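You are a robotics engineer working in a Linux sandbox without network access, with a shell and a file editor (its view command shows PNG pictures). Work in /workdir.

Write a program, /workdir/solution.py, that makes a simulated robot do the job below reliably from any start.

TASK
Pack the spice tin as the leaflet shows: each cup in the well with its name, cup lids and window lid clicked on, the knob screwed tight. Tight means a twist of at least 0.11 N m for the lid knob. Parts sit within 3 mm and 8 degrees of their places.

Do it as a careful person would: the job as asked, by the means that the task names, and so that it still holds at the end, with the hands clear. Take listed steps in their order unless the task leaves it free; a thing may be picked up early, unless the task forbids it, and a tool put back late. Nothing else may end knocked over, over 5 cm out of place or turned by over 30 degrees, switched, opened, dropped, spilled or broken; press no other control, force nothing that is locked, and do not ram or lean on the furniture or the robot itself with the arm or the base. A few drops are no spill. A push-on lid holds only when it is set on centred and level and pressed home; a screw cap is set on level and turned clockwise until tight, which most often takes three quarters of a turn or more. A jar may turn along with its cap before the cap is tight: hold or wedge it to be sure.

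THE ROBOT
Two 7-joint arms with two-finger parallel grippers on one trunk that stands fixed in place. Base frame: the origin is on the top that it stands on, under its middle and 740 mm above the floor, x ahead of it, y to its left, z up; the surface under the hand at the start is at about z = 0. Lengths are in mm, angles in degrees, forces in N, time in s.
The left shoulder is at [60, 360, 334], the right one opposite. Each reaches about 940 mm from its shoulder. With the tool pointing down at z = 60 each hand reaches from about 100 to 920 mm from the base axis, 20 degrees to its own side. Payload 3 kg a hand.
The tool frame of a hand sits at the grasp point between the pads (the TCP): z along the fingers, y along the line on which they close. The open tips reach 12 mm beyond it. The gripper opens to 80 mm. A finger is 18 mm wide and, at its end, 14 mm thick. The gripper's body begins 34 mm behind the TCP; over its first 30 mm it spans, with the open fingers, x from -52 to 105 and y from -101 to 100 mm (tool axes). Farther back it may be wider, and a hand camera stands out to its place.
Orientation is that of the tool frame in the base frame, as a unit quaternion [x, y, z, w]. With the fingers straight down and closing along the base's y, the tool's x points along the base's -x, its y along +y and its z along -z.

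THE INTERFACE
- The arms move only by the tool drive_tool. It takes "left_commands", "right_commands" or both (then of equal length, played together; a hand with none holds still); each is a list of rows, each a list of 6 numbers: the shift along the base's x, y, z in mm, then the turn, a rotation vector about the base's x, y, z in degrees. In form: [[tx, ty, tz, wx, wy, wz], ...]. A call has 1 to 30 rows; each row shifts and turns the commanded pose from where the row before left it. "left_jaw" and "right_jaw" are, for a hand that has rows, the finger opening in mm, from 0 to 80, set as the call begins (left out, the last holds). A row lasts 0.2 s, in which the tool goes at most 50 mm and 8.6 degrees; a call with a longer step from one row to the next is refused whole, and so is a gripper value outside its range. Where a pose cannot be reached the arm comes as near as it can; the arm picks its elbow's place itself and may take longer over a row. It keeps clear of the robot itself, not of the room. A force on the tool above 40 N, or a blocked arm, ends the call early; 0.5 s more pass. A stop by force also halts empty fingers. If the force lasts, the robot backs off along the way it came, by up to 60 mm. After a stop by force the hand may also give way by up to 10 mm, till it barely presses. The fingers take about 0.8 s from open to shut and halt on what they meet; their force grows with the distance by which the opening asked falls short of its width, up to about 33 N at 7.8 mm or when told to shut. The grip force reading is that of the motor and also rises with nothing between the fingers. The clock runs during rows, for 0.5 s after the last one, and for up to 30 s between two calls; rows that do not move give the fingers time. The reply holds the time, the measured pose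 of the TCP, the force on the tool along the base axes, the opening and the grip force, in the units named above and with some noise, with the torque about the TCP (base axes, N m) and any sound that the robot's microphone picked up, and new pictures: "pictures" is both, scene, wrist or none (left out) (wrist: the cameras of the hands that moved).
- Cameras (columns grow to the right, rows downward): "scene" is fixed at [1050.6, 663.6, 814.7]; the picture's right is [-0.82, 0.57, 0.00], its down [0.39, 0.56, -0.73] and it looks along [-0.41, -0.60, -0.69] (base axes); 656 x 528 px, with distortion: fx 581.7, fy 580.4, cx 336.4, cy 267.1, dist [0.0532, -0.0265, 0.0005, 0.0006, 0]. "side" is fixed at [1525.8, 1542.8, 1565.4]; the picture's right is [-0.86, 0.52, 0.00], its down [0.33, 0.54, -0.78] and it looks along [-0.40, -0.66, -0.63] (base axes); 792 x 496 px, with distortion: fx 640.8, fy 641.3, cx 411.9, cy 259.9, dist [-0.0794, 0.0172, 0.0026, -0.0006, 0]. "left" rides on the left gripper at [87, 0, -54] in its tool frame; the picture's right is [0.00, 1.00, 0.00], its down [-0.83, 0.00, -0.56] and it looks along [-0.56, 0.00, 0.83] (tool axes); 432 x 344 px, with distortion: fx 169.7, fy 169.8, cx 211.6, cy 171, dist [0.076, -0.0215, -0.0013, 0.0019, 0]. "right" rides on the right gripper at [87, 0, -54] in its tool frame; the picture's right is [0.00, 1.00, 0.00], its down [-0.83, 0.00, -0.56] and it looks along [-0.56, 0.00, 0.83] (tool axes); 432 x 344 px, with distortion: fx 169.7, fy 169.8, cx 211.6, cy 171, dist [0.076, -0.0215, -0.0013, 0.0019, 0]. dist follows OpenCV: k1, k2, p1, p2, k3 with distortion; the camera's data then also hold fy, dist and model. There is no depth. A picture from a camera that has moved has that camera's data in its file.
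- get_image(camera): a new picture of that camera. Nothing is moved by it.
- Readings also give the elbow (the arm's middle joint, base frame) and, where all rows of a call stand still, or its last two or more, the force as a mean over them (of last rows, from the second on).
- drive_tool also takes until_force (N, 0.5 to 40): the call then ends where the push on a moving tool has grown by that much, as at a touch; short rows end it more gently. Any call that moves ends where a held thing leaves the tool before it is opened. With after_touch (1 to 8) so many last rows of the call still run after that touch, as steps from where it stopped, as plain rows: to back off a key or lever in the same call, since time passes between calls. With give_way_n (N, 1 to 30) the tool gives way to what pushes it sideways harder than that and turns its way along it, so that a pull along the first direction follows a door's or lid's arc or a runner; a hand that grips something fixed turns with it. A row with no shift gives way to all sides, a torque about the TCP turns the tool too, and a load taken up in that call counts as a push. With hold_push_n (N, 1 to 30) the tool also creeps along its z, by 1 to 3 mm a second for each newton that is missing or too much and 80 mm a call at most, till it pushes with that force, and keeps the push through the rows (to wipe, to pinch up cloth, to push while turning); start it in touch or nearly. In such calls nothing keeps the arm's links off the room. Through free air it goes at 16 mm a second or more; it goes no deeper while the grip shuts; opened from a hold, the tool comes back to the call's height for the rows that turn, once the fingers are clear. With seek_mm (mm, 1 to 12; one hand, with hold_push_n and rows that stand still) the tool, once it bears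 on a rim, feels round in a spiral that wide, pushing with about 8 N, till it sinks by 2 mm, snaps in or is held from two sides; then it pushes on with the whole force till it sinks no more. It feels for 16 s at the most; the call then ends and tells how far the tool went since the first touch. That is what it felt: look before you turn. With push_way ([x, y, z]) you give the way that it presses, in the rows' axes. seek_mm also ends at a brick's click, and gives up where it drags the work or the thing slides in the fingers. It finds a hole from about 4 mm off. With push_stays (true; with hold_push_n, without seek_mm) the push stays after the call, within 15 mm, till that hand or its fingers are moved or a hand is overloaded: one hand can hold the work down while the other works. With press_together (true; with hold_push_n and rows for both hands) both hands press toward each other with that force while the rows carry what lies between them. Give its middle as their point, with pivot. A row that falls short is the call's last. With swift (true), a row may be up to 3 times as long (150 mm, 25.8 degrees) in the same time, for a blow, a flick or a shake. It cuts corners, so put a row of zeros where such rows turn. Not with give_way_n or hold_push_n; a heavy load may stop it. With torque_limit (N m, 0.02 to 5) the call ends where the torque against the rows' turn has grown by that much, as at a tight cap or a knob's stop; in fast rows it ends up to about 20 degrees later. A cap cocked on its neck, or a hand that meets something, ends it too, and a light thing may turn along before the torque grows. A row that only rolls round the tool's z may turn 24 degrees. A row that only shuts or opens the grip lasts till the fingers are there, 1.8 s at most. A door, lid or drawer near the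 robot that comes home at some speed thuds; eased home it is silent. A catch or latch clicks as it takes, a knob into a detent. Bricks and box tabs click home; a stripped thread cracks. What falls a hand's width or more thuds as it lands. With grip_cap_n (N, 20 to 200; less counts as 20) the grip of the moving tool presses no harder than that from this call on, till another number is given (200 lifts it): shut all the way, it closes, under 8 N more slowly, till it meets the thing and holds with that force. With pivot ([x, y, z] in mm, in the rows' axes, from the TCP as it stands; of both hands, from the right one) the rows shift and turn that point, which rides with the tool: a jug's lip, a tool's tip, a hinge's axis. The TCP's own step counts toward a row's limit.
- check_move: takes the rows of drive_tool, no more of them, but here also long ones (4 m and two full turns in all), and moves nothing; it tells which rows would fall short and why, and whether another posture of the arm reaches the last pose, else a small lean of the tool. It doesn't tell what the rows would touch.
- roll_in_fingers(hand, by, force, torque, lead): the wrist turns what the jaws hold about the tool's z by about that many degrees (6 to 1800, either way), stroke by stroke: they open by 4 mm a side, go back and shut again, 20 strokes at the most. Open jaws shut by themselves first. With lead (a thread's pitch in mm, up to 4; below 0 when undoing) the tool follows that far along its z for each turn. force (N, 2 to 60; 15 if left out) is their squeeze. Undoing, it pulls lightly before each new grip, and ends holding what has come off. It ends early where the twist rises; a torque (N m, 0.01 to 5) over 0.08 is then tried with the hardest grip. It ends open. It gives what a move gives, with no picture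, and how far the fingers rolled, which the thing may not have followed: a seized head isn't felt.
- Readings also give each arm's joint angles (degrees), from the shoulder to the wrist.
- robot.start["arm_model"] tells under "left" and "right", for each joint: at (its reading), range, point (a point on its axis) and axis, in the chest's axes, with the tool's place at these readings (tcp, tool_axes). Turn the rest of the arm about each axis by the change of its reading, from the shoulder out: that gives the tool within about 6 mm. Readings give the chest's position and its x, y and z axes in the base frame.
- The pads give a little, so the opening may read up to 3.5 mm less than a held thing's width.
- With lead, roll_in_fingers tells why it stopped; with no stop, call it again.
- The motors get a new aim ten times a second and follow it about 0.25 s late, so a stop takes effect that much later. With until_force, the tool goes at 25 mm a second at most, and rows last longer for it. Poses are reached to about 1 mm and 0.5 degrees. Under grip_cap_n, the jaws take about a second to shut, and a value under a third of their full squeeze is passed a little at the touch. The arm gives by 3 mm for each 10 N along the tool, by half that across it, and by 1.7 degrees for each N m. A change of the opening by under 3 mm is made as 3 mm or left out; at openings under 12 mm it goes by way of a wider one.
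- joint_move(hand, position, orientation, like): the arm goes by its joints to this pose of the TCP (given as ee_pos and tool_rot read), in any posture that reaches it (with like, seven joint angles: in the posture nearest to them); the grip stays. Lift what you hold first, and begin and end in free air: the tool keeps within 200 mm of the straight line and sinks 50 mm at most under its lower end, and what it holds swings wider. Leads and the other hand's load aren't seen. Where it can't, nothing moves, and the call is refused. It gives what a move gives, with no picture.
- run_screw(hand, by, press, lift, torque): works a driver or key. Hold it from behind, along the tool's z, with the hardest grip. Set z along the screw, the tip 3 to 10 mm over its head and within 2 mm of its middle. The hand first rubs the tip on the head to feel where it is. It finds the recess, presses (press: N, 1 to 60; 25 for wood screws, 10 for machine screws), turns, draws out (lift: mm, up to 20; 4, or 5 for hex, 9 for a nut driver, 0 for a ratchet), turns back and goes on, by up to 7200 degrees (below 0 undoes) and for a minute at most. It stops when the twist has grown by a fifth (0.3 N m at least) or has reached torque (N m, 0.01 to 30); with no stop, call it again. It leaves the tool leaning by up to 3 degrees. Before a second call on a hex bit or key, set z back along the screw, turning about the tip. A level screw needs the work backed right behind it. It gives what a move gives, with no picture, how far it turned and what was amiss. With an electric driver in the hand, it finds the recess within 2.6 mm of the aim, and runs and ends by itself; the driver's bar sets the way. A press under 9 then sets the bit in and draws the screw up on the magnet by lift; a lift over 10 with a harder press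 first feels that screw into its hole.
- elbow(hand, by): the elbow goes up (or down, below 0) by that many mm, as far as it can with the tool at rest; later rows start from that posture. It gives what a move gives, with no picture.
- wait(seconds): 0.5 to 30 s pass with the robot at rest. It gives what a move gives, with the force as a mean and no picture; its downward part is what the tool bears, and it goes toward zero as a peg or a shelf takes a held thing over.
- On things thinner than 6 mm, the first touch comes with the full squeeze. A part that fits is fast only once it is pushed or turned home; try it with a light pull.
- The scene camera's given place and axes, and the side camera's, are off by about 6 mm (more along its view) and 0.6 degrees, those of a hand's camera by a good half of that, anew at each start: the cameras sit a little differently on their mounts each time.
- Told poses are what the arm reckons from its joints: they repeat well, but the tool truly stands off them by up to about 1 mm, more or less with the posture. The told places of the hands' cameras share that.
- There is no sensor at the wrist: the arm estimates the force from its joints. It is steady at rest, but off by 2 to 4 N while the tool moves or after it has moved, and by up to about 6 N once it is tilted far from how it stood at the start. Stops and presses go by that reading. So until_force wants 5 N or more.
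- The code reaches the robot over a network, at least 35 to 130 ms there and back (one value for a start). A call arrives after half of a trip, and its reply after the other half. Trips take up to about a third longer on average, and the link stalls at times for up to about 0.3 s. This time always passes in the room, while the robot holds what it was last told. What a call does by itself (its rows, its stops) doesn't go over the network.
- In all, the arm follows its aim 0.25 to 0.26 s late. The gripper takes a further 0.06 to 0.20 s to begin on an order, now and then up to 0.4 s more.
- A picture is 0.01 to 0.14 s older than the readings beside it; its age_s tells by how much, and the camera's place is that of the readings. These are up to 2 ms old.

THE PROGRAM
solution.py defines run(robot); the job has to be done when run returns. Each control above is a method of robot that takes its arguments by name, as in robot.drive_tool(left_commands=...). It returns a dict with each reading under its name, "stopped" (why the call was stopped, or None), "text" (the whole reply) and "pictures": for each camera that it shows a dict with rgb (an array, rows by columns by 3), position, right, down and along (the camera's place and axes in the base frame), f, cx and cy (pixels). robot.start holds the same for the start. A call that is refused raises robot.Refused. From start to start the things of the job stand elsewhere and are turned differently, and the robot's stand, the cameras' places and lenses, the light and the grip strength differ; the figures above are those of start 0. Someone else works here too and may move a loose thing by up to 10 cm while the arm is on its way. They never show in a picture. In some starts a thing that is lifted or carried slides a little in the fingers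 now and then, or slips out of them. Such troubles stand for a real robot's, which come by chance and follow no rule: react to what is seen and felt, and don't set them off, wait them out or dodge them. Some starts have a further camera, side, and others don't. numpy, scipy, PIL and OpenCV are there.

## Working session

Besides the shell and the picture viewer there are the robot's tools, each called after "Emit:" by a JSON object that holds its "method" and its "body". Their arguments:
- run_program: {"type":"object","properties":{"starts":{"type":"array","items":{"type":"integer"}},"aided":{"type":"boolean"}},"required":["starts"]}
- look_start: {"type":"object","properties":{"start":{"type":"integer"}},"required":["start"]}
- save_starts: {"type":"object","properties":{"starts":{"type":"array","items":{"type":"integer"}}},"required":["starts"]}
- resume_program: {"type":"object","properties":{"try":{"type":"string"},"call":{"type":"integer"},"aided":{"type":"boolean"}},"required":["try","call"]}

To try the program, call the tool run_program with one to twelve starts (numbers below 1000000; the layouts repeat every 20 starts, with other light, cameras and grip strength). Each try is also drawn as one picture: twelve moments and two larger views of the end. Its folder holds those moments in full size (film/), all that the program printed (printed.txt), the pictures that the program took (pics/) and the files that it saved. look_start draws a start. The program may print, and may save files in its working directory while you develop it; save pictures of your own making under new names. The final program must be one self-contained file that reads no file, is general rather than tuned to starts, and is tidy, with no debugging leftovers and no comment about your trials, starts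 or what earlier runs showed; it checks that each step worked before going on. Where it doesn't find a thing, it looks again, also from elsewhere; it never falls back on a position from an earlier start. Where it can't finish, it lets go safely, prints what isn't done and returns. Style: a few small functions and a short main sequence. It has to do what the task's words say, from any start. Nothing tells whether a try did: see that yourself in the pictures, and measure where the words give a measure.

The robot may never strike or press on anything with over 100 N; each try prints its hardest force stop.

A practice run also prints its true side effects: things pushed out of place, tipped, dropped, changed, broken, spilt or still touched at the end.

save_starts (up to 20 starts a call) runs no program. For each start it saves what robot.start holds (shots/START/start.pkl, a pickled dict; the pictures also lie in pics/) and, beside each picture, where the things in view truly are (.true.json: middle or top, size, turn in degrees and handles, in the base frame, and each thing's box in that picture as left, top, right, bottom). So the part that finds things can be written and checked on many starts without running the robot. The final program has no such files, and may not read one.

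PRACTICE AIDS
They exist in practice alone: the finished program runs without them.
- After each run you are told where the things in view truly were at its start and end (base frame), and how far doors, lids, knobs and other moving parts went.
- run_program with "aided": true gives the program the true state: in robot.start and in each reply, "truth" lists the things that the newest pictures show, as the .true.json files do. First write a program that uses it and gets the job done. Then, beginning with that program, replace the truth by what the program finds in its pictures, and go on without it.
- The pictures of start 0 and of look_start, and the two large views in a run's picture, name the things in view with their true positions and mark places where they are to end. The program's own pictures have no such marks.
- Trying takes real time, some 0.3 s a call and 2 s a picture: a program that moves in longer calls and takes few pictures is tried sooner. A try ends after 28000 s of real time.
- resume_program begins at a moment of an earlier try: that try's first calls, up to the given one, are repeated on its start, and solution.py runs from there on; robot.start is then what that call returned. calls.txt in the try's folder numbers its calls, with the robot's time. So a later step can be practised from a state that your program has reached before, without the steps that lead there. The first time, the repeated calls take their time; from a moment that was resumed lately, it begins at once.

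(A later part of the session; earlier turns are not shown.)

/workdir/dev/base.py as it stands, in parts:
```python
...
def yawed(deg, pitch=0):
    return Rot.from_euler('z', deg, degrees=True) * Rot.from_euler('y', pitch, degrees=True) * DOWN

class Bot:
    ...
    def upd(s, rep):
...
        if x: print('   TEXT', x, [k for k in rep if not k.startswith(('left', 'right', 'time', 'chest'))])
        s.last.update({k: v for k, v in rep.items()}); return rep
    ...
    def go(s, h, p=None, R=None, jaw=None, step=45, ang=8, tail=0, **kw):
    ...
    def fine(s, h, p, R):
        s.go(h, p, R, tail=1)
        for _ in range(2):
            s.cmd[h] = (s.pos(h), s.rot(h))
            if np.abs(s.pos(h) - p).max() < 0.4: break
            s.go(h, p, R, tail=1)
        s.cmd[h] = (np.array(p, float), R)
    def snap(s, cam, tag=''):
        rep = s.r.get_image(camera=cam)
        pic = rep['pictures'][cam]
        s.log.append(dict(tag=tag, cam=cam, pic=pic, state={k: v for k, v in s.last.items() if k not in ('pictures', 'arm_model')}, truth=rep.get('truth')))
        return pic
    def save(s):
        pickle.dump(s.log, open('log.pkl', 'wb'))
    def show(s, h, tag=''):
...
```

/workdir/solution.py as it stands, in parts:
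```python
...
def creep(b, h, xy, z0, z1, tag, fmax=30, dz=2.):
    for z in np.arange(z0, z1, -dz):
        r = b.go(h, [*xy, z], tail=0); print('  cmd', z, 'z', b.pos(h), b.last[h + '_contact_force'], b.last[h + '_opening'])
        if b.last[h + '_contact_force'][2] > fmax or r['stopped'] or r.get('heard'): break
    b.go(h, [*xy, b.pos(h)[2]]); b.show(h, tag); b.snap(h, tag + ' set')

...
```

View /workdir/v/a.png

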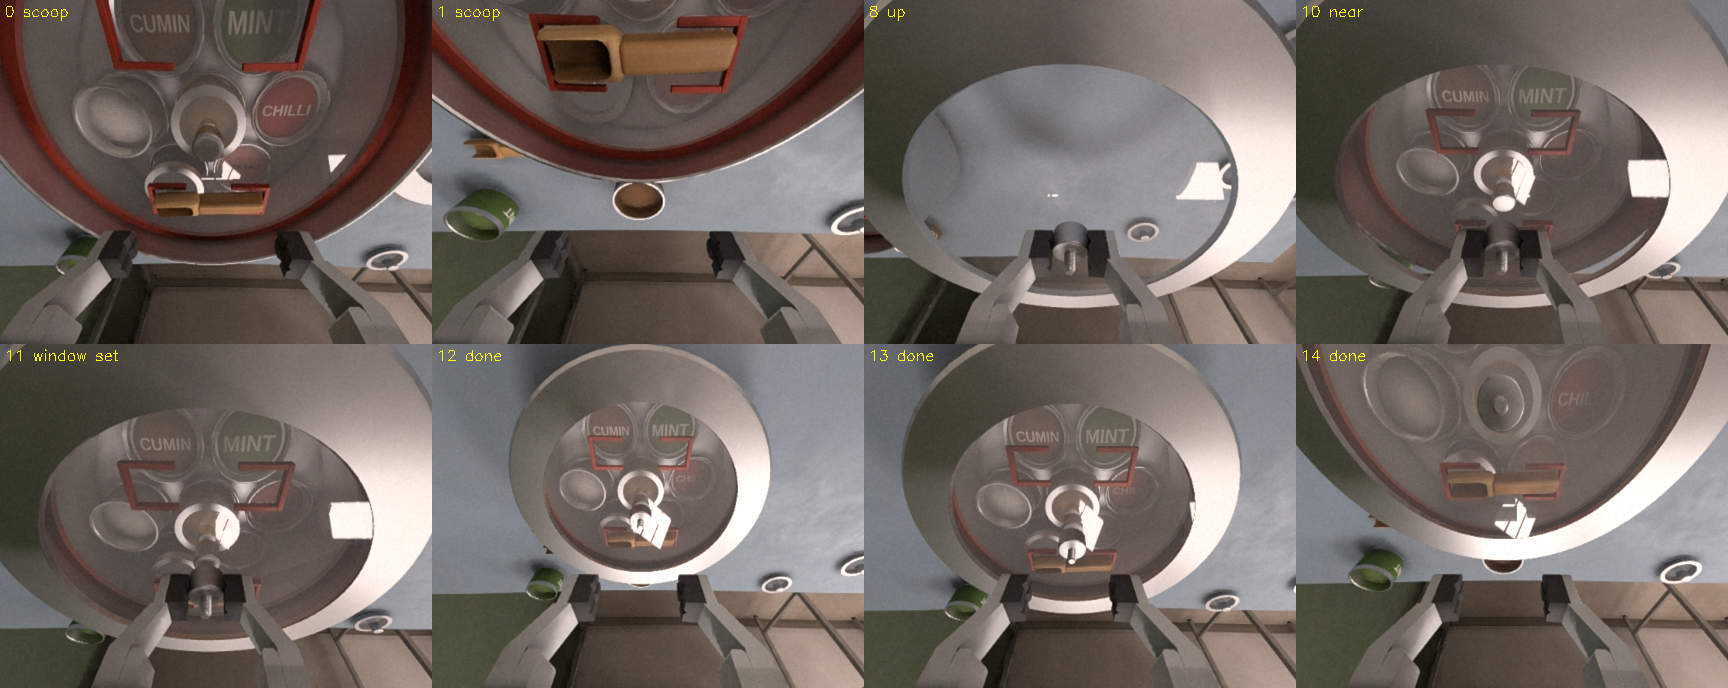

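```bash
cd /workdir; ls; ls dev runs; cat dev/base.py; cat dev/cam.py; cat dev/mont.py; cat solution.py | tail -80
```

```text
dev
pics
runs
shots
solution.py
start0
v
dev:
ba0.py
ba1.py
base.py
cam.py
geo.py
mont.py
t.py

runs:
002_start0
003_start0
004_start0
005_start0
006_start0
007_start0
008_start0
import numpy as np, cv2, pickle, time
from scipy.spatial.transform import Rotation as Rot

DOWN = Rot.from_quat([0, 1, 0, 0])
def yawed(deg, pitch=0):
    return Rot.from_euler('z', deg, degrees=True) * Rot.from_euler('y', pitch, degrees=True) * DOWN

class Bot:
    def __init__(s, robot):
        s.r = robot; s.last = dict(robot.start); s.log = []; s.cmd = {}
    def upd(s, rep):
        x = [l for l in rep['text'].split('\n') if not l.startswith(('left', 'right', 'time', 'chest', 'truth', 'stopped', 'stops so'))]
        if x: print('   TEXT', x, [k for k in rep if not k.startswith(('left', 'right', 'time', 'chest'))])
        s.last.update({k: v for k, v in rep.items()}); return rep
    def pos(s, h): return np.array(s.last[h + '_ee_pos'], float)
    def rot(s, h): return Rot.from_quat(s.last[h + '_tool_rot'])
    def go(s, h, p=None, R=None, jaw=None, step=45, ang=8, tail=0, **kw):
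        p0, R0 = s.cmd.get(h) or (s.pos(h), s.rot(h))
        p = p0 if p is None else np.array(p, float)
        R = R0 if R is None else R
        d = p - p0; w = (R * R0.inv()).as_rotvec(degrees=True)
        s.cmd[h] = (p, R)
        n = int(max(1, np.ceil(np.linalg.norm(d) / step), np.ceil(np.linalg.norm(w) / ang)))
        rows = [list(map(float, np.r_[d, w] / n))] * n + [[0.] * 6] * tail
        while rows:
            a = {h + '_commands': rows[:30]}; rows = rows[30:]
            if jaw is not None: a[h + '_jaw'] = jaw
            rep = s.upd(s.r.drive_tool(**a, **kw))
            if rep['stopped']:
                print('stopped', rep['stopped'][:110]); s.cmd[h] = None; break
        return rep
    def fine(s, h, p, R):
        s.go(h, p, R, tail=1)
        for _ in range(2):
            s.cmd[h] = (s.pos(h), s.rot(h))
            if np.abs(s.pos(h) - p).max() < 0.4: break
            s.go(h, p, R, tail=1)
        s.cmd[h] = (np.array(p, float), R)
    def snap(s, cam, tag=''):
        rep = s.r.get_image(camera=cam)
        pic = rep['pictures'][cam]
        s.log.append(dict(tag=tag, cam=cam, pic=pic, state={k: v for k, v in s.last.items() if k not in ('pictures', 'arm_model')}, truth=rep.get('truth')))
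        return pic
    def save(s):
        pickle.dump(s.log, open('log.pkl', 'wb'))
    def show(s, h, tag=''):
        print(tag, 't=%.1f' % s.last['time'], h, s.pos(h), 'F', s.last[h + '_contact_force'], 'T', s.last[h + '_torque'], 'open', s.last[h + '_opening'], s.last[h + '_grip_force'])
import numpy as np, cv2
from scipy.spatial.transform import Rotation as Rot
class Cam:
    def __init__(s,pic,corr=np.zeros(6)):
        s.pic=pic; s.rgb=pic['rgb']
        R=np.array([pic['right'],pic['down'],pic['along']],float).T
        u,_,vt=np.linalg.svd(R); R=u@vt
        s.p=np.array(pic['position'],float)+R@corr[:3]
        s.R=R@Rot.from_rotvec(corr[3:],degrees=True).as_matrix()
        s.K=np.array([[pic['f'],0,pic['cx']],[0,pic.get('fy',pic['f']),pic['cy']],[0,0,1.]])
        s.d=np.array(pic.get('dist',np.zeros(5)),float)
    def proj(s,P):
        Q=(np.asarray(P,float)-s.p)@s.R
        z=np.maximum(Q[...,2],1e-3); x=Q[...,0]/z; y=Q[...,1]/z
        r2=np.minimum(x*x+y*y,3.2); k1,k2,p1,p2,k3=s.d
        g=1+r2*(k1+r2*(k2+r2*k3))
        return np.stack([(x*g+2*p1*x*y+p2*(r2+2*x*x))*s.K[0,0]+s.K[0,2],(y*g+p1*(r2+2*y*y)+2*p2*x*y)*s.K[1,1]+s.K[1,2]],-1)
    def ray(s,uv):
        uv=np.asarray(uv,float)
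        n=cv2.undistortPointsIter(uv.reshape(-1,1,2),s.K,s.d,None,None,(3,30,1e-8)).reshape(uv.shape)
        v=np.concatenate([n,np.ones(n.shape[:-1]+(1,))],-1)@s.R.T
        return v/np.linalg.norm(v,axis=-1,keepdims=True)
    def at(s,uv,z):
        v=s.ray(uv); return s.p+v*((z-s.p[2])/v[...,2])[...,None]
    def sample(s,P,img=None):
        uv=s.proj(P).astype(np.float32)
        return cv2.remap(s.rgb if img is None else img,uv[...,0],uv[...,1],cv2.INTER_CUBIC)
    def top(s,c,z,half,res):
        a=np.arange(-half,half+1e-6,res)
        X,Y=np.meshgrid(c[0]+a,c[1]+a,indexing='ij')
        return s.sample(np.dstack([X,Y,np.full_like(X,z)]))
def tri(cams,uvs):
    A=np.zeros((3,3));b=np.zeros(3)
    for c,uv in zip(cams,uvs):
        v=c.ray(np.array(uv,float)); M=np.eye(3)-np.outer(v,v); A+=M;b+=M@c.p
    return np.linalg.solve(A,b)
import sys,pickle,cv2,numpy as np
def mont(ims,cols,scale,out,labels=None):
    ims=[cv2.resize(i,None,fx=scale,fy=scale,interpolation=cv2.INTER_CUBIC if scale>1 else cv2.INTER_AREA) for i in ims]
    h=max(i.shape[0] for i in ims);w=max(i.shape[1] for i in ims)
    rows=(len(ims)+cols-1)//cols
    M=np.zeros((rows*h,cols*w,3),np.uint8)
    for k,i in enumerate(ims):
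        i=np.ascontiguousarray(i)
        if i.ndim==2: i=np.dstack([i]*3)
        if labels: cv2.putText(i,str(labels[k]),(4,16),0,0.5,(255,255,0),1)
        M[k//cols*h:k//cols*h+i.shape[0],k%cols*w:k%cols*w+i.shape[1]]=i
    cv2.imwrite(out,M[...,::-1])
if __name__=='__main__':
    L=pickle.load(open(sys.argv[1]+'/log.pkl','rb'))
    idx=eval(sys.argv[2])
    mont([L[i]['pic']['rgb'] for i in idx],int(sys.argv[3]),float(sys.argv[4]),'v/a.png',[f"{i} {L[i]['tag']}" for i in idx])
import numpy as np, cv2, pickle, time
from scipy.spatial.transform import Rotation as Rot

DOWN = Rot.from_quat([0, 1, 0, 0])
def yawed(deg, pitch=0):
    return Rot.from_euler('z', deg, degrees=True) * Rot.from_euler('y', pitch, degrees=True) * DOWN

class Bot:
    def __init__(s, robot):
        s.r = robot; s.last = dict(robot.start); s.log = []; s.cmd = {}
    def upd(s, rep):
        x = [l for l in rep['text'].split('\n') if not l.startswith(('left', 'right', 'time', 'chest', 'truth', 'stopped', 'stops so'))]
        if x: print('   TEXT', x, [k for k in rep if not k.startswith(('left', 'right', 'time', 'chest'))])
        s.last.update({k: v for k, v in rep.items()}); return rep
    def pos(s, h): return np.array(s.last[h + '_ee_pos'], float)
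    def rot(s, h): return Rot.from_quat(s.last[h + '_tool_rot'])
    def go(s, h, p=None, R=None, jaw=None, step=45, ang=8, tail=0, **kw):
        p0, R0 = s.cmd.get(h) or (s.pos(h), s.rot(h))
        p = p0 if p is None else np.array(p, float)
        R = R0 if R is None else R
        d = p - p0; w = (R * R0.inv()).as_rotvec(degrees=True)
        s.cmd[h] = (p, R)
        n = int(max(1, np.ceil(np.linalg.norm(d) / step), np.ceil(np.linalg.norm(w) / ang)))
        rows = [list(map(float, np.r_[d, w] / n))] * n + [[0.] * 6] * tail
        while rows:
            a = {h + '_commands': rows[:30]}; rows = rows[30:]
            if jaw is not None: a[h + '_jaw'] = jaw
            rep = s.upd(s.r.drive_tool(**a, **kw))
            if rep['stopped']:
                print('stopped', rep['stopped'][:110]); s.cmd[h] = None; break
        return rep
    def fine(s, h, p, R):
        s.go(h, p, R, tail=1)
        for _ in range(2):
            s.cmd[h] = (s.pos(h), s.rot(h))
            if np.abs(s.pos(h) - p).max() < 0.4: break
            s.go(h, p, R, tail=1)
        s.cmd[h] = (np.array(p, float), R)
    def snap(s, cam, tag=''):
        rep = s.r.get_image(camera=cam)
        pic = rep['pictures'][cam]
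        s.log.append(dict(tag=tag, cam=cam, pic=pic, state={k: v for k, v in s.last.items() if k not in ('pictures', 'arm_model')}, truth=rep.get('truth')))
        return pic
    def save(s):
        pickle.dump(s.log, open('log.pkl', 'wb'))
    def show(s, h, tag=''):
        print(tag, 't=%.1f' % s.last['time'], h, s.pos(h), 'F', s.last[h + '_contact_force'], 'T', s.last[h + '_torque'], 'open', s.last[h + '_opening'], s.last[h + '_grip_force'])

def creep(b, h, xy, z0, z1, tag, fmax=30, dz=2.):
    for z in np.arange(z0, z1, -dz):
        r = b.go(h, [*xy, z], tail=0); print('  cmd', z, 'z', b.pos(h), b.last[h + '_contact_force'], b.last[h + '_opening'])
        if b.last[h + '_contact_force'][2] > fmax or r['stopped'] or r.get('heard'): break
    b.go(h, [*xy, b.pos(h)[2]]); b.show(h, tag); b.snap(h, tag + ' set')

def run(robot):
    b = Bot(robot)
    h = 'right'
    b.go(h, [567, -90, 110], yawed(0), jaw=80); b.snap(h, 'scoop'); print([t for t in b.log[-1]['truth'] if t['name'] in ('spice scoop', 'inner lid')])
    b.go(h, [654, -90, 110], yawed(0)); b.snap(h, 'scoop')
    b.go(h, [567, -90, 150]); xy = [514.6, 165.1]
    b.go(h, [*xy, 150], yawed(0), jaw=40)
    b.fine(h, [*xy, 50], yawed(0)); b.go(h, [*xy, 29], step=10, tail=1)
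    b.go(h, jaw=0, tail=5, grip_cap_n=200); b.show(h, 'grip')
    for z in (35, 45, 60, 80, 100, 125, 150):
        b.go(h, [*xy, z], step=10, tail=3); b.show(h, 'up'); b.snap(h, 'up')
    xy = [521, -90]
    b.go(h, [*xy, 150], yawed(0), step=30); b.snap(h, 'over')
    b.fine(h, [*xy, 116], yawed(0)); b.snap(h, 'near')
    creep(b, h, xy, 114, 75, 'window', 33)
    b.go(h, jaw=45, tail=3); b.go(h, [*xy, 170]); b.snap(h, 'done')
    b.go(h, [*xy, 135]); b.snap(h, 'done'); b.go(h, [606, -90, 135]); b.snap(h, 'done')
    b.save()
```

```bash
cd /workdir; cat dev/ba0.py; cat dev/ba1.py; cat dev/geo.py; tail -30 runs/008_start0/calls.txt
```

```text
import sys,pickle; sys.path.insert(0,'dev')
from cam import *
from scipy.optimize import least_squares
from scipy.ndimage import gaussian_filter1d
def wells(x,y,yaw,d):
    a=np.radians(yaw+60*np.arange(6))
    return np.vstack([[x,y],np.c_[x+d*np.cos(a),y+d*np.sin(a)]])
def edges(cam,c,z,r,search,n=72,chroma=False):
    a=np.linspace(0,2*np.pi,n,endpoint=False); t=np.arange(-search-1.5,search+1.51,0.2)
    U=np.c_[np.cos(a),np.sin(a)]
    P=np.concatenate([np.array(c)[None,None,:]+U[:,None,:]*(r+t)[None,:,None],np.full((n,len(t),1),z)],-1)
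    I=cam.sample(P,cam.rgb.astype(np.float32))
    if chroma: I=I-I.mean(-1,keepdims=True)
    g=np.linalg.norm(gaussian_filter1d(I,2.5,axis=1,order=1),axis=-1)
    g[:,:7]=0;g[:,-7:]=0
    k=g.argmax(1); uv=cam.proj(P[np.arange(n),k])
    ok=(uv[:,0]>3)&(uv[:,0]<428)&(uv[:,1]>3)&(uv[:,1]<225)&(k>7)&(k<len(t)-8)
    return uv,ok,U
if __name__=='__main__':
    L=pickle.load(open('runs/002_start0/log.pkl','rb'))
    views=[1,2,3,4,5]
    x=np.r_[np.zeros(6),520,-90,90,68,3,25]
    for search in (5,3,2,1.5,1.5):
        obs=[]
        for i in views:
            cam=Cam(L[i]['pic'],x[:6])
            for k,w in enumerate(wells(*x[6:10])):
                uv,ok,U=edges(cam,w,x[10],x[11],search)
                P=w+U*x[11]; v=(cam.p[:2]-P)/(cam.p[2]-x[10])
                vis=np.linalg.norm(P+v*9-w,axis=1)<27
                obs.append((i,k,uv[ok&vis]))
        def res(x):
            W=wells(*x[6:10]); C={i:Cam(L[i]['pic'],x[:6]) for i in views}
            return np.concatenate([np.linalg.norm(C[i].at(uv,x[10])[:,:2]-W[k],axis=1)-x[11] for i,k,uv in obs if len(uv)]+[x[:3]/4,x[3:6]/0.4])
        s=least_squares(res,x,loss='soft_l1',f_scale=0.3); x=s.x
        print(np.round(x,2),np.median(abs(s.fun)),len(s.fun))
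    np.save('v/corr0.npy',x[:6])
from ba0 import *
L=pickle.load(open('runs/002_start0/log.pkl','rb'))
L3=pickle.load(open('runs/003_start0/log.pkl','rb'))
pics=[L[i]['pic'] for i in (1,2,3,4,5)]+[l['pic'] for l in L3 if l['tag']=='cal']
x=np.r_[2.4,-2.2,3,-.2,.1,-.2,520,-90,90,66,4,25]
for search in (2,1.5,1.2,1.2,1,1,1):
    obs=[]
    for i,p in enumerate(pics):
        cam=Cam(p,x[:6])
        for k,w in enumerate(wells(*x[6:10])):
            uv,ok,U=edges(cam,w,x[10],x[11],search)
            P=w+U*x[11]; v=(cam.p[:2]-P)/(cam.p[2]-x[10])
            vis=np.linalg.norm(P+v*9-w,axis=1)<26.5
            obs.append((i,k,uv[ok&vis]))
    def res(x):
        W=wells(*x[6:10]); C=[Cam(p,x[:6]) for p in pics]
        return np.concatenate([(np.linalg.norm(C[i].at(uv,x[10])[:,:2]-W[k],axis=1)-x[11])*66/x[9] for i,k,uv in obs if len(uv)]+[x[:3]/4,x[3:6]/0.4,[(x[10]-4)*300]])
    s=least_squares(res,x,loss='soft_l1',f_scale=0.2); x=s.x
    np.set_printoptions(suppress=True,linewidth=150)
    print(np.round(x,2),np.median(abs(s.fun)),len(s.fun))
np.save('v/corr0.npy',x[:6])
from mont import mont
mont([Cam(p,x[:6]).top((520,-90),x[10],40,0.2) for p in pics[:10]],5,0.9,'v/a.png')
from cam import *
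c=Cam(L3[5]['pic']); 
mont([L3[i]['pic']['rgb'][::-1,::-1][y:y+70,x0:x0+80] for i,x0,y in ((4,90,100),(5,15,108),(6,20,175))],3,7,'v/b.png')
import pickle,sys
from ba0 import *
from mont import mont
np.set_printoptions(suppress=True,linewidth=150,precision=2)
L=pickle.load(open('runs/005_start0/log.pkl','rb'))
L2=pickle.load(open('runs/002_start0/log.pkl','rb'))
L4=pickle.load(open('runs/004_start0/log.pkl','rb'))
corr=np.load('v/corr0.npy')
C=[Cam(l['pic'],corr) for l in L]; C2=[Cam(l['pic'],corr) for l in L2]; C4=[Cam(l['pic'],corr) for l in L4]
def fit(name,cams,x,side=0,searches=(2.5,1.5,1,1,1)):
    x=np.array(x,float)
    for s in searches:
        obs=[]
        for c in cams:
            uv,ok,U=edges(c,x[:2],x[2],x[3],s,n=120)
            P=x[:2]+U*x[3]; v=c.p[:2]-P; dot=(v*U).sum(1)/(c.p[2]-x[2])
            if side: ok&=dot*side>0.02
            obs.append(uv[ok])
        f=lambda x:np.concatenate([np.linalg.norm(c.at(uv,x[2])[:,:2]-x[:2],axis=1)-x[3] for c,uv in zip(cams,obs) if len(uv)])
        r=least_squares(f,x,loss='soft_l1',f_scale=0.15); x=r.x
    print(name,x,np.median(abs(r.fun)).round(2),len(r.fun)); return x
if __name__=='__main__':
    fit('knob head',C[:6]+[C2[14]],[659,-613.5,24,15],-1)
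    fit("boss top",C[6:9],[514.5,165,28,10],0,(1,1,1))
    fit("stud top",C[6:9],[514.5,165,39,3],searches=(1,1,1))
    fit('window outer',C[6:9],[513,162,16,110],-1,(5,3,2,1))
    fit('window inner',C[6:9],[513,162,16,82],0,(5,3,2,1))
    fit('lid outer',C[10:13]+[C2[13],C2[12]],[712,71,8,26],-1)
    fit('lid inner',C[10:13]+[C2[13],C2[12]],[712,71,8,19.5])
    fit('lid knob',C[10:13]+[C2[13],C2[12]],[712,71,20,6.5],searches=(1,1,1))
    fit('inner outer',[C2[9],C2[10],C[14],C[15],C[16]],[499,-338,4,103],-1)
    fit('inner inner',[C2[9],C2[10],C[14],C[15],C[16]],[499,-338,4,95],0)
    fit('inner knob',[C2[9],C2[10],C[14],C[15],C[16]],[499,-338,19,8.5],searches=(1,1,1))
    fit('tin outer',C2[1:6],[520,-90,82,107],-1,(1.2,1,1))
    fit('tin ledge',C2[1:6],[520,-90,56,99],0,(3,2,1))
    fit('cup outer',[C2[12],C2[13],C2[11]],[687,-93,36,26],-1,(1,1,1))
    ims=[C2[10].top((499,-338),z,60,0.2) for z in (4,10)]+[C[15].top((499,-338),z,60,0.2) for z in (10,)]+[C[i].top((647,48),z,60,0.2) for i,z in((20,10),(18,10),(19,10))]
    for im in ims:
        im[::50,::5]=255; im[::5,::50]=255
    mont(ims,3,0.9,'v/a.png')
230 271.5 s drive_tool
231 271.6 s get_image
232 273.5 s drive_tool
233 273.6 s get_image
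234 276.0 s drive_tool
235 276.2 s get_image
236 277.2 s drive_tool
237 278.2 s drive_tool
238 279.2 s drive_tool
239 279.4 s get_image
240 280.2 s drive_tool
241 281.0 s drive_tool
242 281.8 s drive_tool
243 282.6 s drive_tool
244 283.4 s drive_tool
245 284.3 s drive_tool
246 285.1 s drive_tool
247 286.0 s drive_tool
248 286.8 s drive_tool
249 287.6 s drive_tool
250 288.4 s drive_tool
251 289.3 s drive_tool
252 289.4 s get_image
253 291.0 s drive_tool
254 292.0 s drive_tool
255 292.1 s get_image
256 293.0 s drive_tool
257 293.1 s get_image
258 294.3 s drive_tool
259 294.4 s get_image
```

View /workdir/start0/pics/000_scene.png

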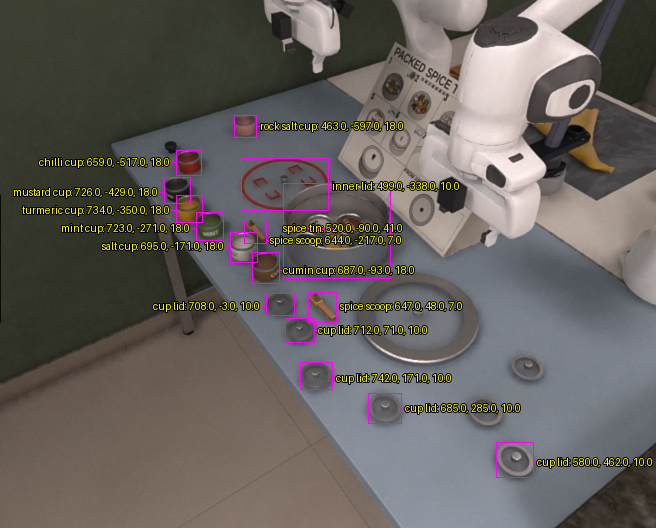

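```bash
cd /workdir; cat dev/base.py > solution.py; cat >> solution.py <<'E'

def run(robot):
    b = Bot(robot)
    h = 'right'
    xy = [664.2, -613.8]
    b.go(h, [606, -90, 160]); b.go(h, [*xy, 160], yawed(0), jaw=50)
    b.fine(h, [*xy, 50], yawed(0)); b.snap(h, 'knob'); b.go(h, [*xy, 22], step=10, tail=1)
    b.go(h, jaw=0, tail=5, grip_cap_n=200); b.show(h, 'grip'); b.snap(h, 'grip')
    b.go(h, [*xy, 160], step=15); b.snap(h, 'up')
    xy = [521, -90]
    b.go(h, [*xy, 160], yawed(0), step=30); b.snap(h, 'over')
    b.fine(h, [*xy, 140], yawed(0)); b.snap(h, 'near')
    creep(b, h, xy, 139, 115, 'knob', 8, 1.5)
    b.save()
E
sed -i 's/^def run(robot):/def creep(b, h, xy, z0, z1, tag, fmax=30, dz=2.):\n    for z in np.arange(z0, z1, -dz):\n        r = b.go(h, [*xy, z], tail=0); print("  cmd", z, "z", b.pos(h), b.last[h + "_contact_force"], b.last[h + "_opening"])\n        if b.last[h + "_contact_force"][2] > fmax or r["stopped"] or r.get("heard"): break\n    b.go(h, [*xy, b.pos(h)[2]]); b.show(h, tag); b.snap(h, tag + " set")\n\ndef run(robot):/' solution.py; tail -25 solution.py
```

```text
        return pic
    def save(s):
        pickle.dump(s.log, open('log.pkl', 'wb'))
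    def show(s, h, tag=''):
        print(tag, 't=%.1f' % s.last['time'], h, s.pos(h), 'F', s.last[h + '_contact_force'], 'T', s.last[h + '_torque'], 'open', s.last[h + '_opening'], s.last[h + '_grip_force'])

def creep(b, h, xy, z0, z1, tag, fmax=30, dz=2.):
    for z in np.arange(z0, z1, -dz):
        r = b.go(h, [*xy, z], tail=0); print("  cmd", z, "z", b.pos(h), b.last[h + "_contact_force"], b.last[h + "_opening"])
        if b.last[h + "_contact_force"][2] > fmax or r["stopped"] or r.get("heard"): break
    b.go(h, [*xy, b.pos(h)[2]]); b.show(h, tag); b.snap(h, tag + " set")

def run(robot):
    b = Bot(robot)
    h = 'right'
    xy = [664.2, -613.8]
    b.go(h, [606, -90, 160]); b.go(h, [*xy, 160], yawed(0), jaw=50)
    b.fine(h, [*xy, 50], yawed(0)); b.snap(h, 'knob'); b.go(h, [*xy, 22], step=10, tail=1)
    b.go(h, jaw=0, tail=5, grip_cap_n=200); b.show(h, 'grip'); b.snap(h, 'grip')
    b.go(h, [*xy, 160], step=15); b.snap(h, 'up')
    xy = [521, -90]
    b.go(h, [*xy, 160], yawed(0), step=30); b.snap(h, 'over')
    b.fine(h, [*xy, 140], yawed(0)); b.snap(h, 'near')
    creep(b, h, xy, 139, 115, 'knob', 8, 1.5)
    b.save()
```

Emit:
{"method": "resume_program", "body": {"try": "008_start0", "call": 259, "aided": true}}

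```text
start 0: the program ran to its end; ended at 329 s after 32 calls; force stops 0; side effects: st knob is still touched; picture: runs/009_start0/film.png
truly, at the start (base frame, mm): spice tin middle [520.0, -90.0, 41.0], turned 90.0 degrees; turmeric cup middle [734.0, -350.0, 18.0], turned -11.0 degrees; chilli cup middle [659.0, -517.0, 18.0], turned -80.0 degrees; mint cup middle [723.0, -271.0, 18.0], turned 160.0 degrees; cumin cup middle [687.0, -93.0, 18.0], turned -142.0 degrees; salt cup middle [695.0, -171.0, 18.0], turned 90.0 degrees; mustard cup middle [726.0, -429.0, 18.0], turned 89.0 degrees; rock salt cup middle [463.0, -597.0, 18.0], turned -69.0 degrees; inner lid middle [499.0, -338.0, 10.0], turned 90.0 degrees; spice scoop middle [644.0, -217.0, 7.0], turned 90.0 degrees; spice scoop middle [647.0, 48.0, 7.0], turned 91.0 degrees; cup lid middle [708.0, -3.0, 10.0], turned 90.0 degrees; cup lid middle [712.0, 71.0, 10.0], turned 93.0 degrees; cup lid middle [742.0, 171.0, 10.0], turned -64.0 degrees; cup lid middle [685.0, 285.0, 10.0], turned 27.0 degrees; cup lid middle [580.0, 462.0, 10.0], turned -179.0 degrees
truly, at the end (base frame, mm): spice tin middle [521.0, -90.0, 41.0], turned 90.0 degrees; turmeric cup middle [522.0, -91.0, 22.0], turned -102.0 degrees; chilli cup middle [659.0, -517.0, 18.0], turned -80.0 degrees; mint cup middle [723.0, -271.0, 18.0], turned 160.0 degrees; cumin cup middle [687.0, -93.0, 18.0], turned -142.0 degrees; salt cup middle [522.0, -158.0, 22.0], turned 90.0 degrees; mustard cup middle [580.0, -122.0, 22.0], turned -32.0 degrees; rock salt cup middle [463.0, -597.0, 18.0], turned -69.0 degrees; inner lid middle [521.0, -90.0, 68.0], turned 89.0 degrees; spice scoop middle [644.0, -217.0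, 7.0], turned 90.0 degrees; spice scoop middle [568.0, -91.0, 71.0], turned 91.0 degrees; cup lid middle [580.0, -122.0, 44.0], turned 56.0 degrees; cup lid middle [522.0, -91.0, 44.0], turned 94.0 degrees; cup lid middle [742.0, 171.0, 10.0], turned -64.0 degrees; cup lid middle [685.0, 285.0, 10.0], turned 27.0 degrees; cup lid middle [580.0, 462.0, 10.0], turned -179.0 degrees
grip t=306.9 right [ 664.  -613.9   22.2] F [-0.1, 0.3, 0.3] T [-0.09, 0.05, 0.02] open 28.5 32.7
  cmd 139.0 z [520.6 -90.2 139. ] [0.5, 1.1, 0.5] 28.5
  cmd 137.5 z [520.6 -90.2 137.5] [0.6, 0.5, -0.1] 28.5
  cmd 136.0 z [520.6 -90.1 136.2] [0.8, 1.0, 0.3] 28.5
  cmd 134.5 z [520.5 -90.2 134. ] [0.3, 0.7, 0.7] 28.5
  cmd 133.0 z [520.3 -90.1 133.2] [0.2, 0.2, 0.5] 28.5
  cmd 131.5 z [520.7 -90.3 131.5] [0.2, 1.6, 1.0] 28.5
  cmd 130.0 z [520.6 -90.1 130. ] [0.4, 1.2, 0.4] 28.5
  cmd 128.5 z [520.6 -90.2 128.9] [-0.4, 0.9, 0.3] 28.5
  cmd 127.0 z [520.9 -90.2 126.7] [-0.3, 0.3, 1.6] 28.5
  cmd 125.5 z [520.7 -90.1 125.9] [0.8, 0.4, 1.1] 28.5
  cmd 124.0 z [520.5 -90.1 124.9] [-3.4, 0.6, 3.7] 28.5
  cmd 122.5 z [520.5 -90.1 124.9] [-2.1, -0.7, 6.0] 28.1
  cmd 121.0 z [520.5 -90.1 124.9] [-3.8, -1.9, 10.5] 28.1
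knob t=329.1 right [520.5 -90.1 124.9] F [-0.2, 0.1, 1.4] T [-0.1, 0.01, -0.02] open 28.1 33.0
```

```bash
cd /workdir; python3 dev/mont.py runs/009_start0 "[0,1,2,3,4,5]" 3 1.2; tail -3 runs/009_start0/calls.txt;  cat dev/base.py > solution.py; cat >> solution.py <<'E'

def run(robot):
    b = Bot(robot)
    h = 'right'
    b.snap(h, 'before'); print([t for t in b.log[-1]['truth'] if t['name'] in ('spice tin',)])
    b.go(h, [520.5, -90.1, 123.5]); b.show(h)
    for i in range(3):
        r = b.upd(robot.roll_in_fingers(hand=h, by=720, force=20, torque=0.16, lead=2))
        print(r['text'][-900:])
        b.cmd[h] = None
        b.show(h); b.snap(h, 'after'); print([t for t in b.log[-1]['truth'] if t['name'] in ('spice tin',)])
    b.save()
E
```

```text
289 328.2 s drive_tool
290 329.1 s drive_tool
291 329.2 s get_image
```

View /workdir/v/a.png

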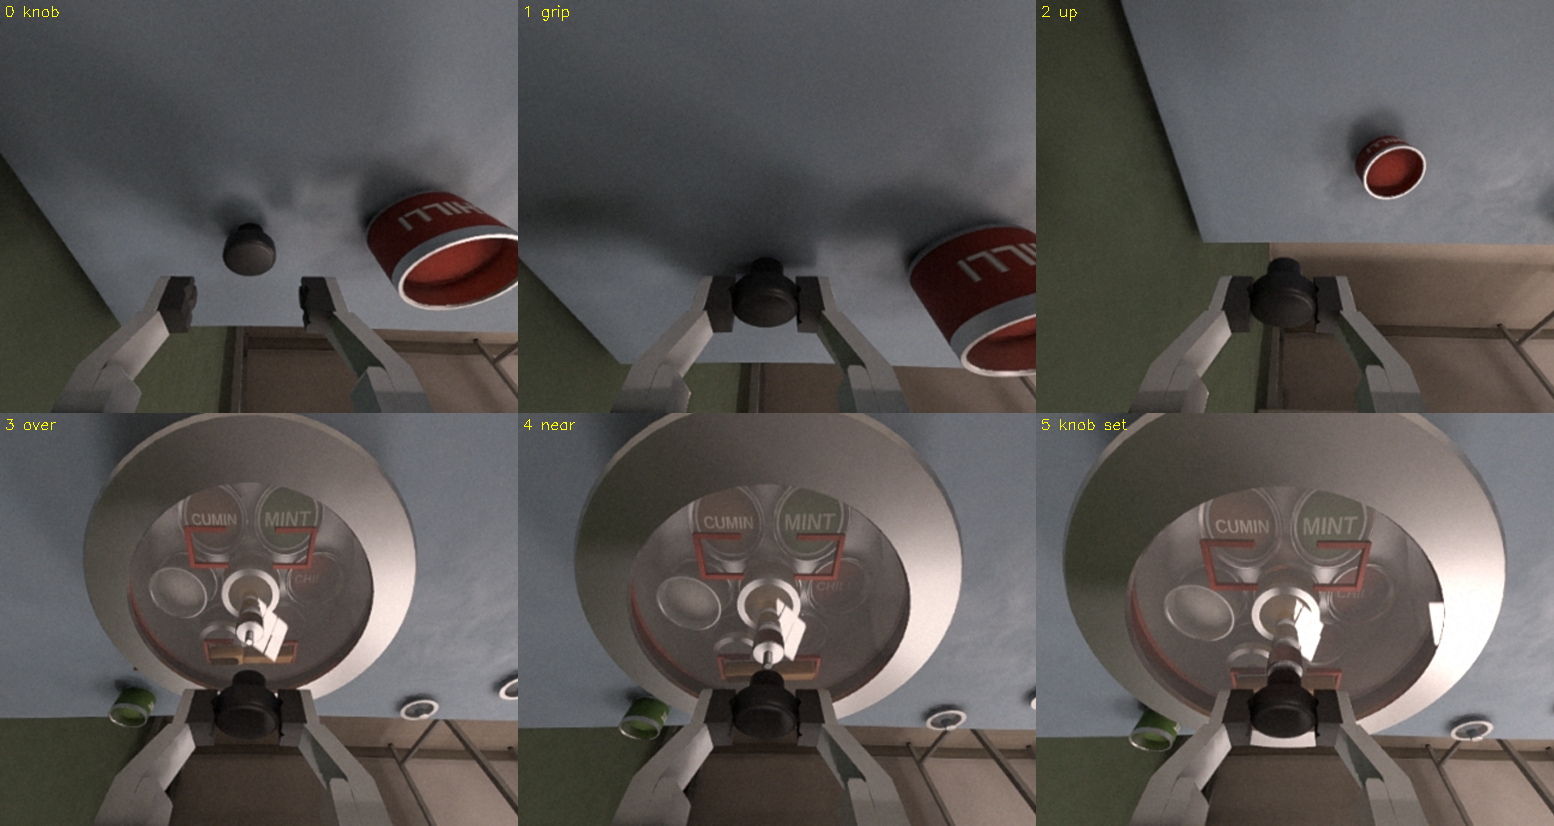

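Emit:
{"method": "resume_program", "body": {"try": "009_start0", "call": 291, "aided": true}}

```text
start 0: the program ran to its end; ended at 450 s after 8 calls; force stops 0; side effects: none; picture: runs/010_start0/film.png
truly, at the start (base frame, mm): spice tin middle [520.0, -90.0, 41.0], turned 90.0 degrees; turmeric cup middle [734.0, -350.0, 18.0], turned -11.0 degrees; chilli cup middle [659.0, -517.0, 18.0], turned -80.0 degrees; mint cup middle [723.0, -271.0, 18.0], turned 160.0 degrees; cumin cup middle [687.0, -93.0, 18.0], turned -142.0 degrees; salt cup middle [695.0, -171.0, 18.0], turned 90.0 degrees; mustard cup middle [726.0, -429.0, 18.0], turned 89.0 degrees; rock salt cup middle [463.0, -597.0, 18.0], turned -69.0 degrees; inner lid middle [499.0, -338.0, 10.0], turned 90.0 degrees; spice scoop middle [644.0, -217.0, 7.0], turned 90.0 degrees; spice scoop middle [647.0, 48.0, 7.0], turned 91.0 degrees; cup lid middle [708.0, -3.0, 10.0], turned 90.0 degrees; cup lid middle [712.0, 71.0, 10.0], turned 93.0 degrees; cup lid middle [742.0, 171.0, 10.0], turned -64.0 degrees; cup lid middle [685.0, 285.0, 10.0], turned 27.0 degrees; cup lid middle [580.0, 462.0, 10.0], turned -179.0 degrees
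truly, at the end (base frame, mm): spice tin middle [523.0, -90.0, 41.0], turned 90.0 degrees; turmeric cup middle [523.0, -91.0, 22.0], turned -102.0 degrees; chilli cup middle [659.0, -517.0, 18.0], turned -80.0 degrees; mint cup middle [723.0, -271.0, 18.0], turned 160.0 degrees; cumin cup middle [687.0, -93.0, 18.0], turned -142.0 degrees; salt cup middle [523.0, -158.0, 22.0], turned 90.0 degrees; mustard cup middle [581.0, -122.0, 22.0], turned -32.0 degrees; rock salt cup middle [463.0, -597.0, 18.0], turned -69.0 degrees; inner lid middle [523.0, -90.0, 68.0], turned 89.0 degrees; spice scoop middle [644.0, -217.0, 7.0], turned 90.0 degrees; spice scoop middle [569.0, -91.0, 71.0], turned 91.0 degrees; cup lid middle [581.0, -122.0, 44.0], turned 56.0 degrees; cup lid middle [523.0, -91.0, 44.0], turned 94.0 degrees; cup lid middle [742.0, 171.0, 10.0], turned -64.0 degrees; cup lid middle [685.0, 285.0, 10.0], turned 27.0 degrees; cup lid middle [580.0, 462.0, 10.0], turned -179.0 degrees
d: 679.0', 'strokes: 6'] ['stopped', 'text', 'stops so far', 'fingers rolled', 'strokes', 'truth', 'pictures']
time: 437.9
left_ee_pos: [520.3, 419.3, 379.6]
left_tool_rot: [0.001, 1.0, 0.0, -0.001]
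left_contact_force: [0.2, 2.0, -0.2]
left_mean force: [0.25, 2.04, -0.15]
left_torque: [-0.2, 0.03, -0.13]
left_opening: 40.2
left_grip_force: 0.0
left_joint angles: [-11.8, -16.3, 4.1, 129.2, 1.2, 67.1, -8.4]
left_elbow: [52.1, 351.9, 659.8]
right_ee_pos: [522.8, -90.1, 121.0]
right_tool_rot: [-0.528, 0.849, -0.009, -0.006]
right_contact_force: [0.1, 0.6, -1.1]
right_mean force: [0.09, 0.61, -1.12]
right_torque: [-0.03, -0.06, -0.13]
right_opening: 44.5
right_grip_force: 0.1
right_joint angles: [13.0, 18.7, 16.8, 129.7, -11.5, 33.6, -25.0]
right_elbow: [226.0, -297.0, 608.2]
chest position: [0.1, -0.0, 334.1]
chest axes: [[1.0, 0.0, 0.0], [0.0, 1.0, 0.0], [0.0, 0.0, 1.0]]
stops so far: 1, the hardest at 58 N
fingers rolled: 679.0
strokes: 6
stopped: the twist at the wrist rose to the torque asked for
 t=437.9 right [522.8 -90.1 121. ] F [0.1, 0.6, -1.1] T [-0.03, -0.06, -0.13] open 44.5 0.1
[{'name': 'spice tin', 'centre': [523.0, -90.0, 41.0], 'size': [214.0, 214.0, 82.0], 'yaw': 90.0, 'tilt': 0, 'foot_top_z': [0.0, 82.0]}]
   TEXT ['fingers rolled: 2.0', 'strokes: 2'] ['stopped', 'text', 'stops so far', 'fingers rolled', 'strokes', 'truth', 'pictures']
time: 450.1
left_ee_pos: [520.3, 419.3, 379.6]
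left_tool_rot: [0.001, 1.0, 0.0, -0.001]
left_contact_force: [0.2, 2.0, -0.2]
left_mean force: [0.26, 2.07, -0.14]
left_torque: [-0.19, 0.04, -0.13]
left_opening: 40.2
left_grip_force: 0.1
left_joint angles: [-11.8, -16.3, 4.1, 129.2, 1.2, 67.1, -8.4]
left_elbow: [52.1, 351.9, 659.8]
right_ee_pos: [522.8, -90.1, 121.0]
right_tool_rot: [-0.514, 0.858, -0.009, -0.006]
right_contact_force: [0.2, 1.4, -0.8]
right_mean force: [0.19, 1.42, -0.87]
right_torque: [-0.18, 0.05, -0.11]
right_opening: 44.5
right_grip_force: 0.1
right_joint angles: [13.3, 18.7, 16.5, 129.7, -11.4, 33.6, -23.3]
right_elbow: [226.0, -297.0, 608.2]
chest position: [0.1, -0.0, 334.1]
chest axes: [[1.0, 0.0, 0.0], [0.0, 1.0, 0.0], [0.0, 0.0, 1.0]]
stops so far: 1, the hardest at 58 N
fingers rolled: 2.0
strokes: 2
stopped: the twist at the wrist rose to the torque asked for
 t=450.1 right [522.8 -90.1 121. ] F [0.2, 1.4, -0.8] T [-0.18, 0.05, -0.11] open 44.5 0.1
[{'name': 'spice tin', 'centre': [523.0, -90.0, 41.0], 'size': [214.0, 214.0, 82.0], 'yaw': 90.0, 'tilt': 0, 'foot_top_z': [0.0, 82.0]}]
```

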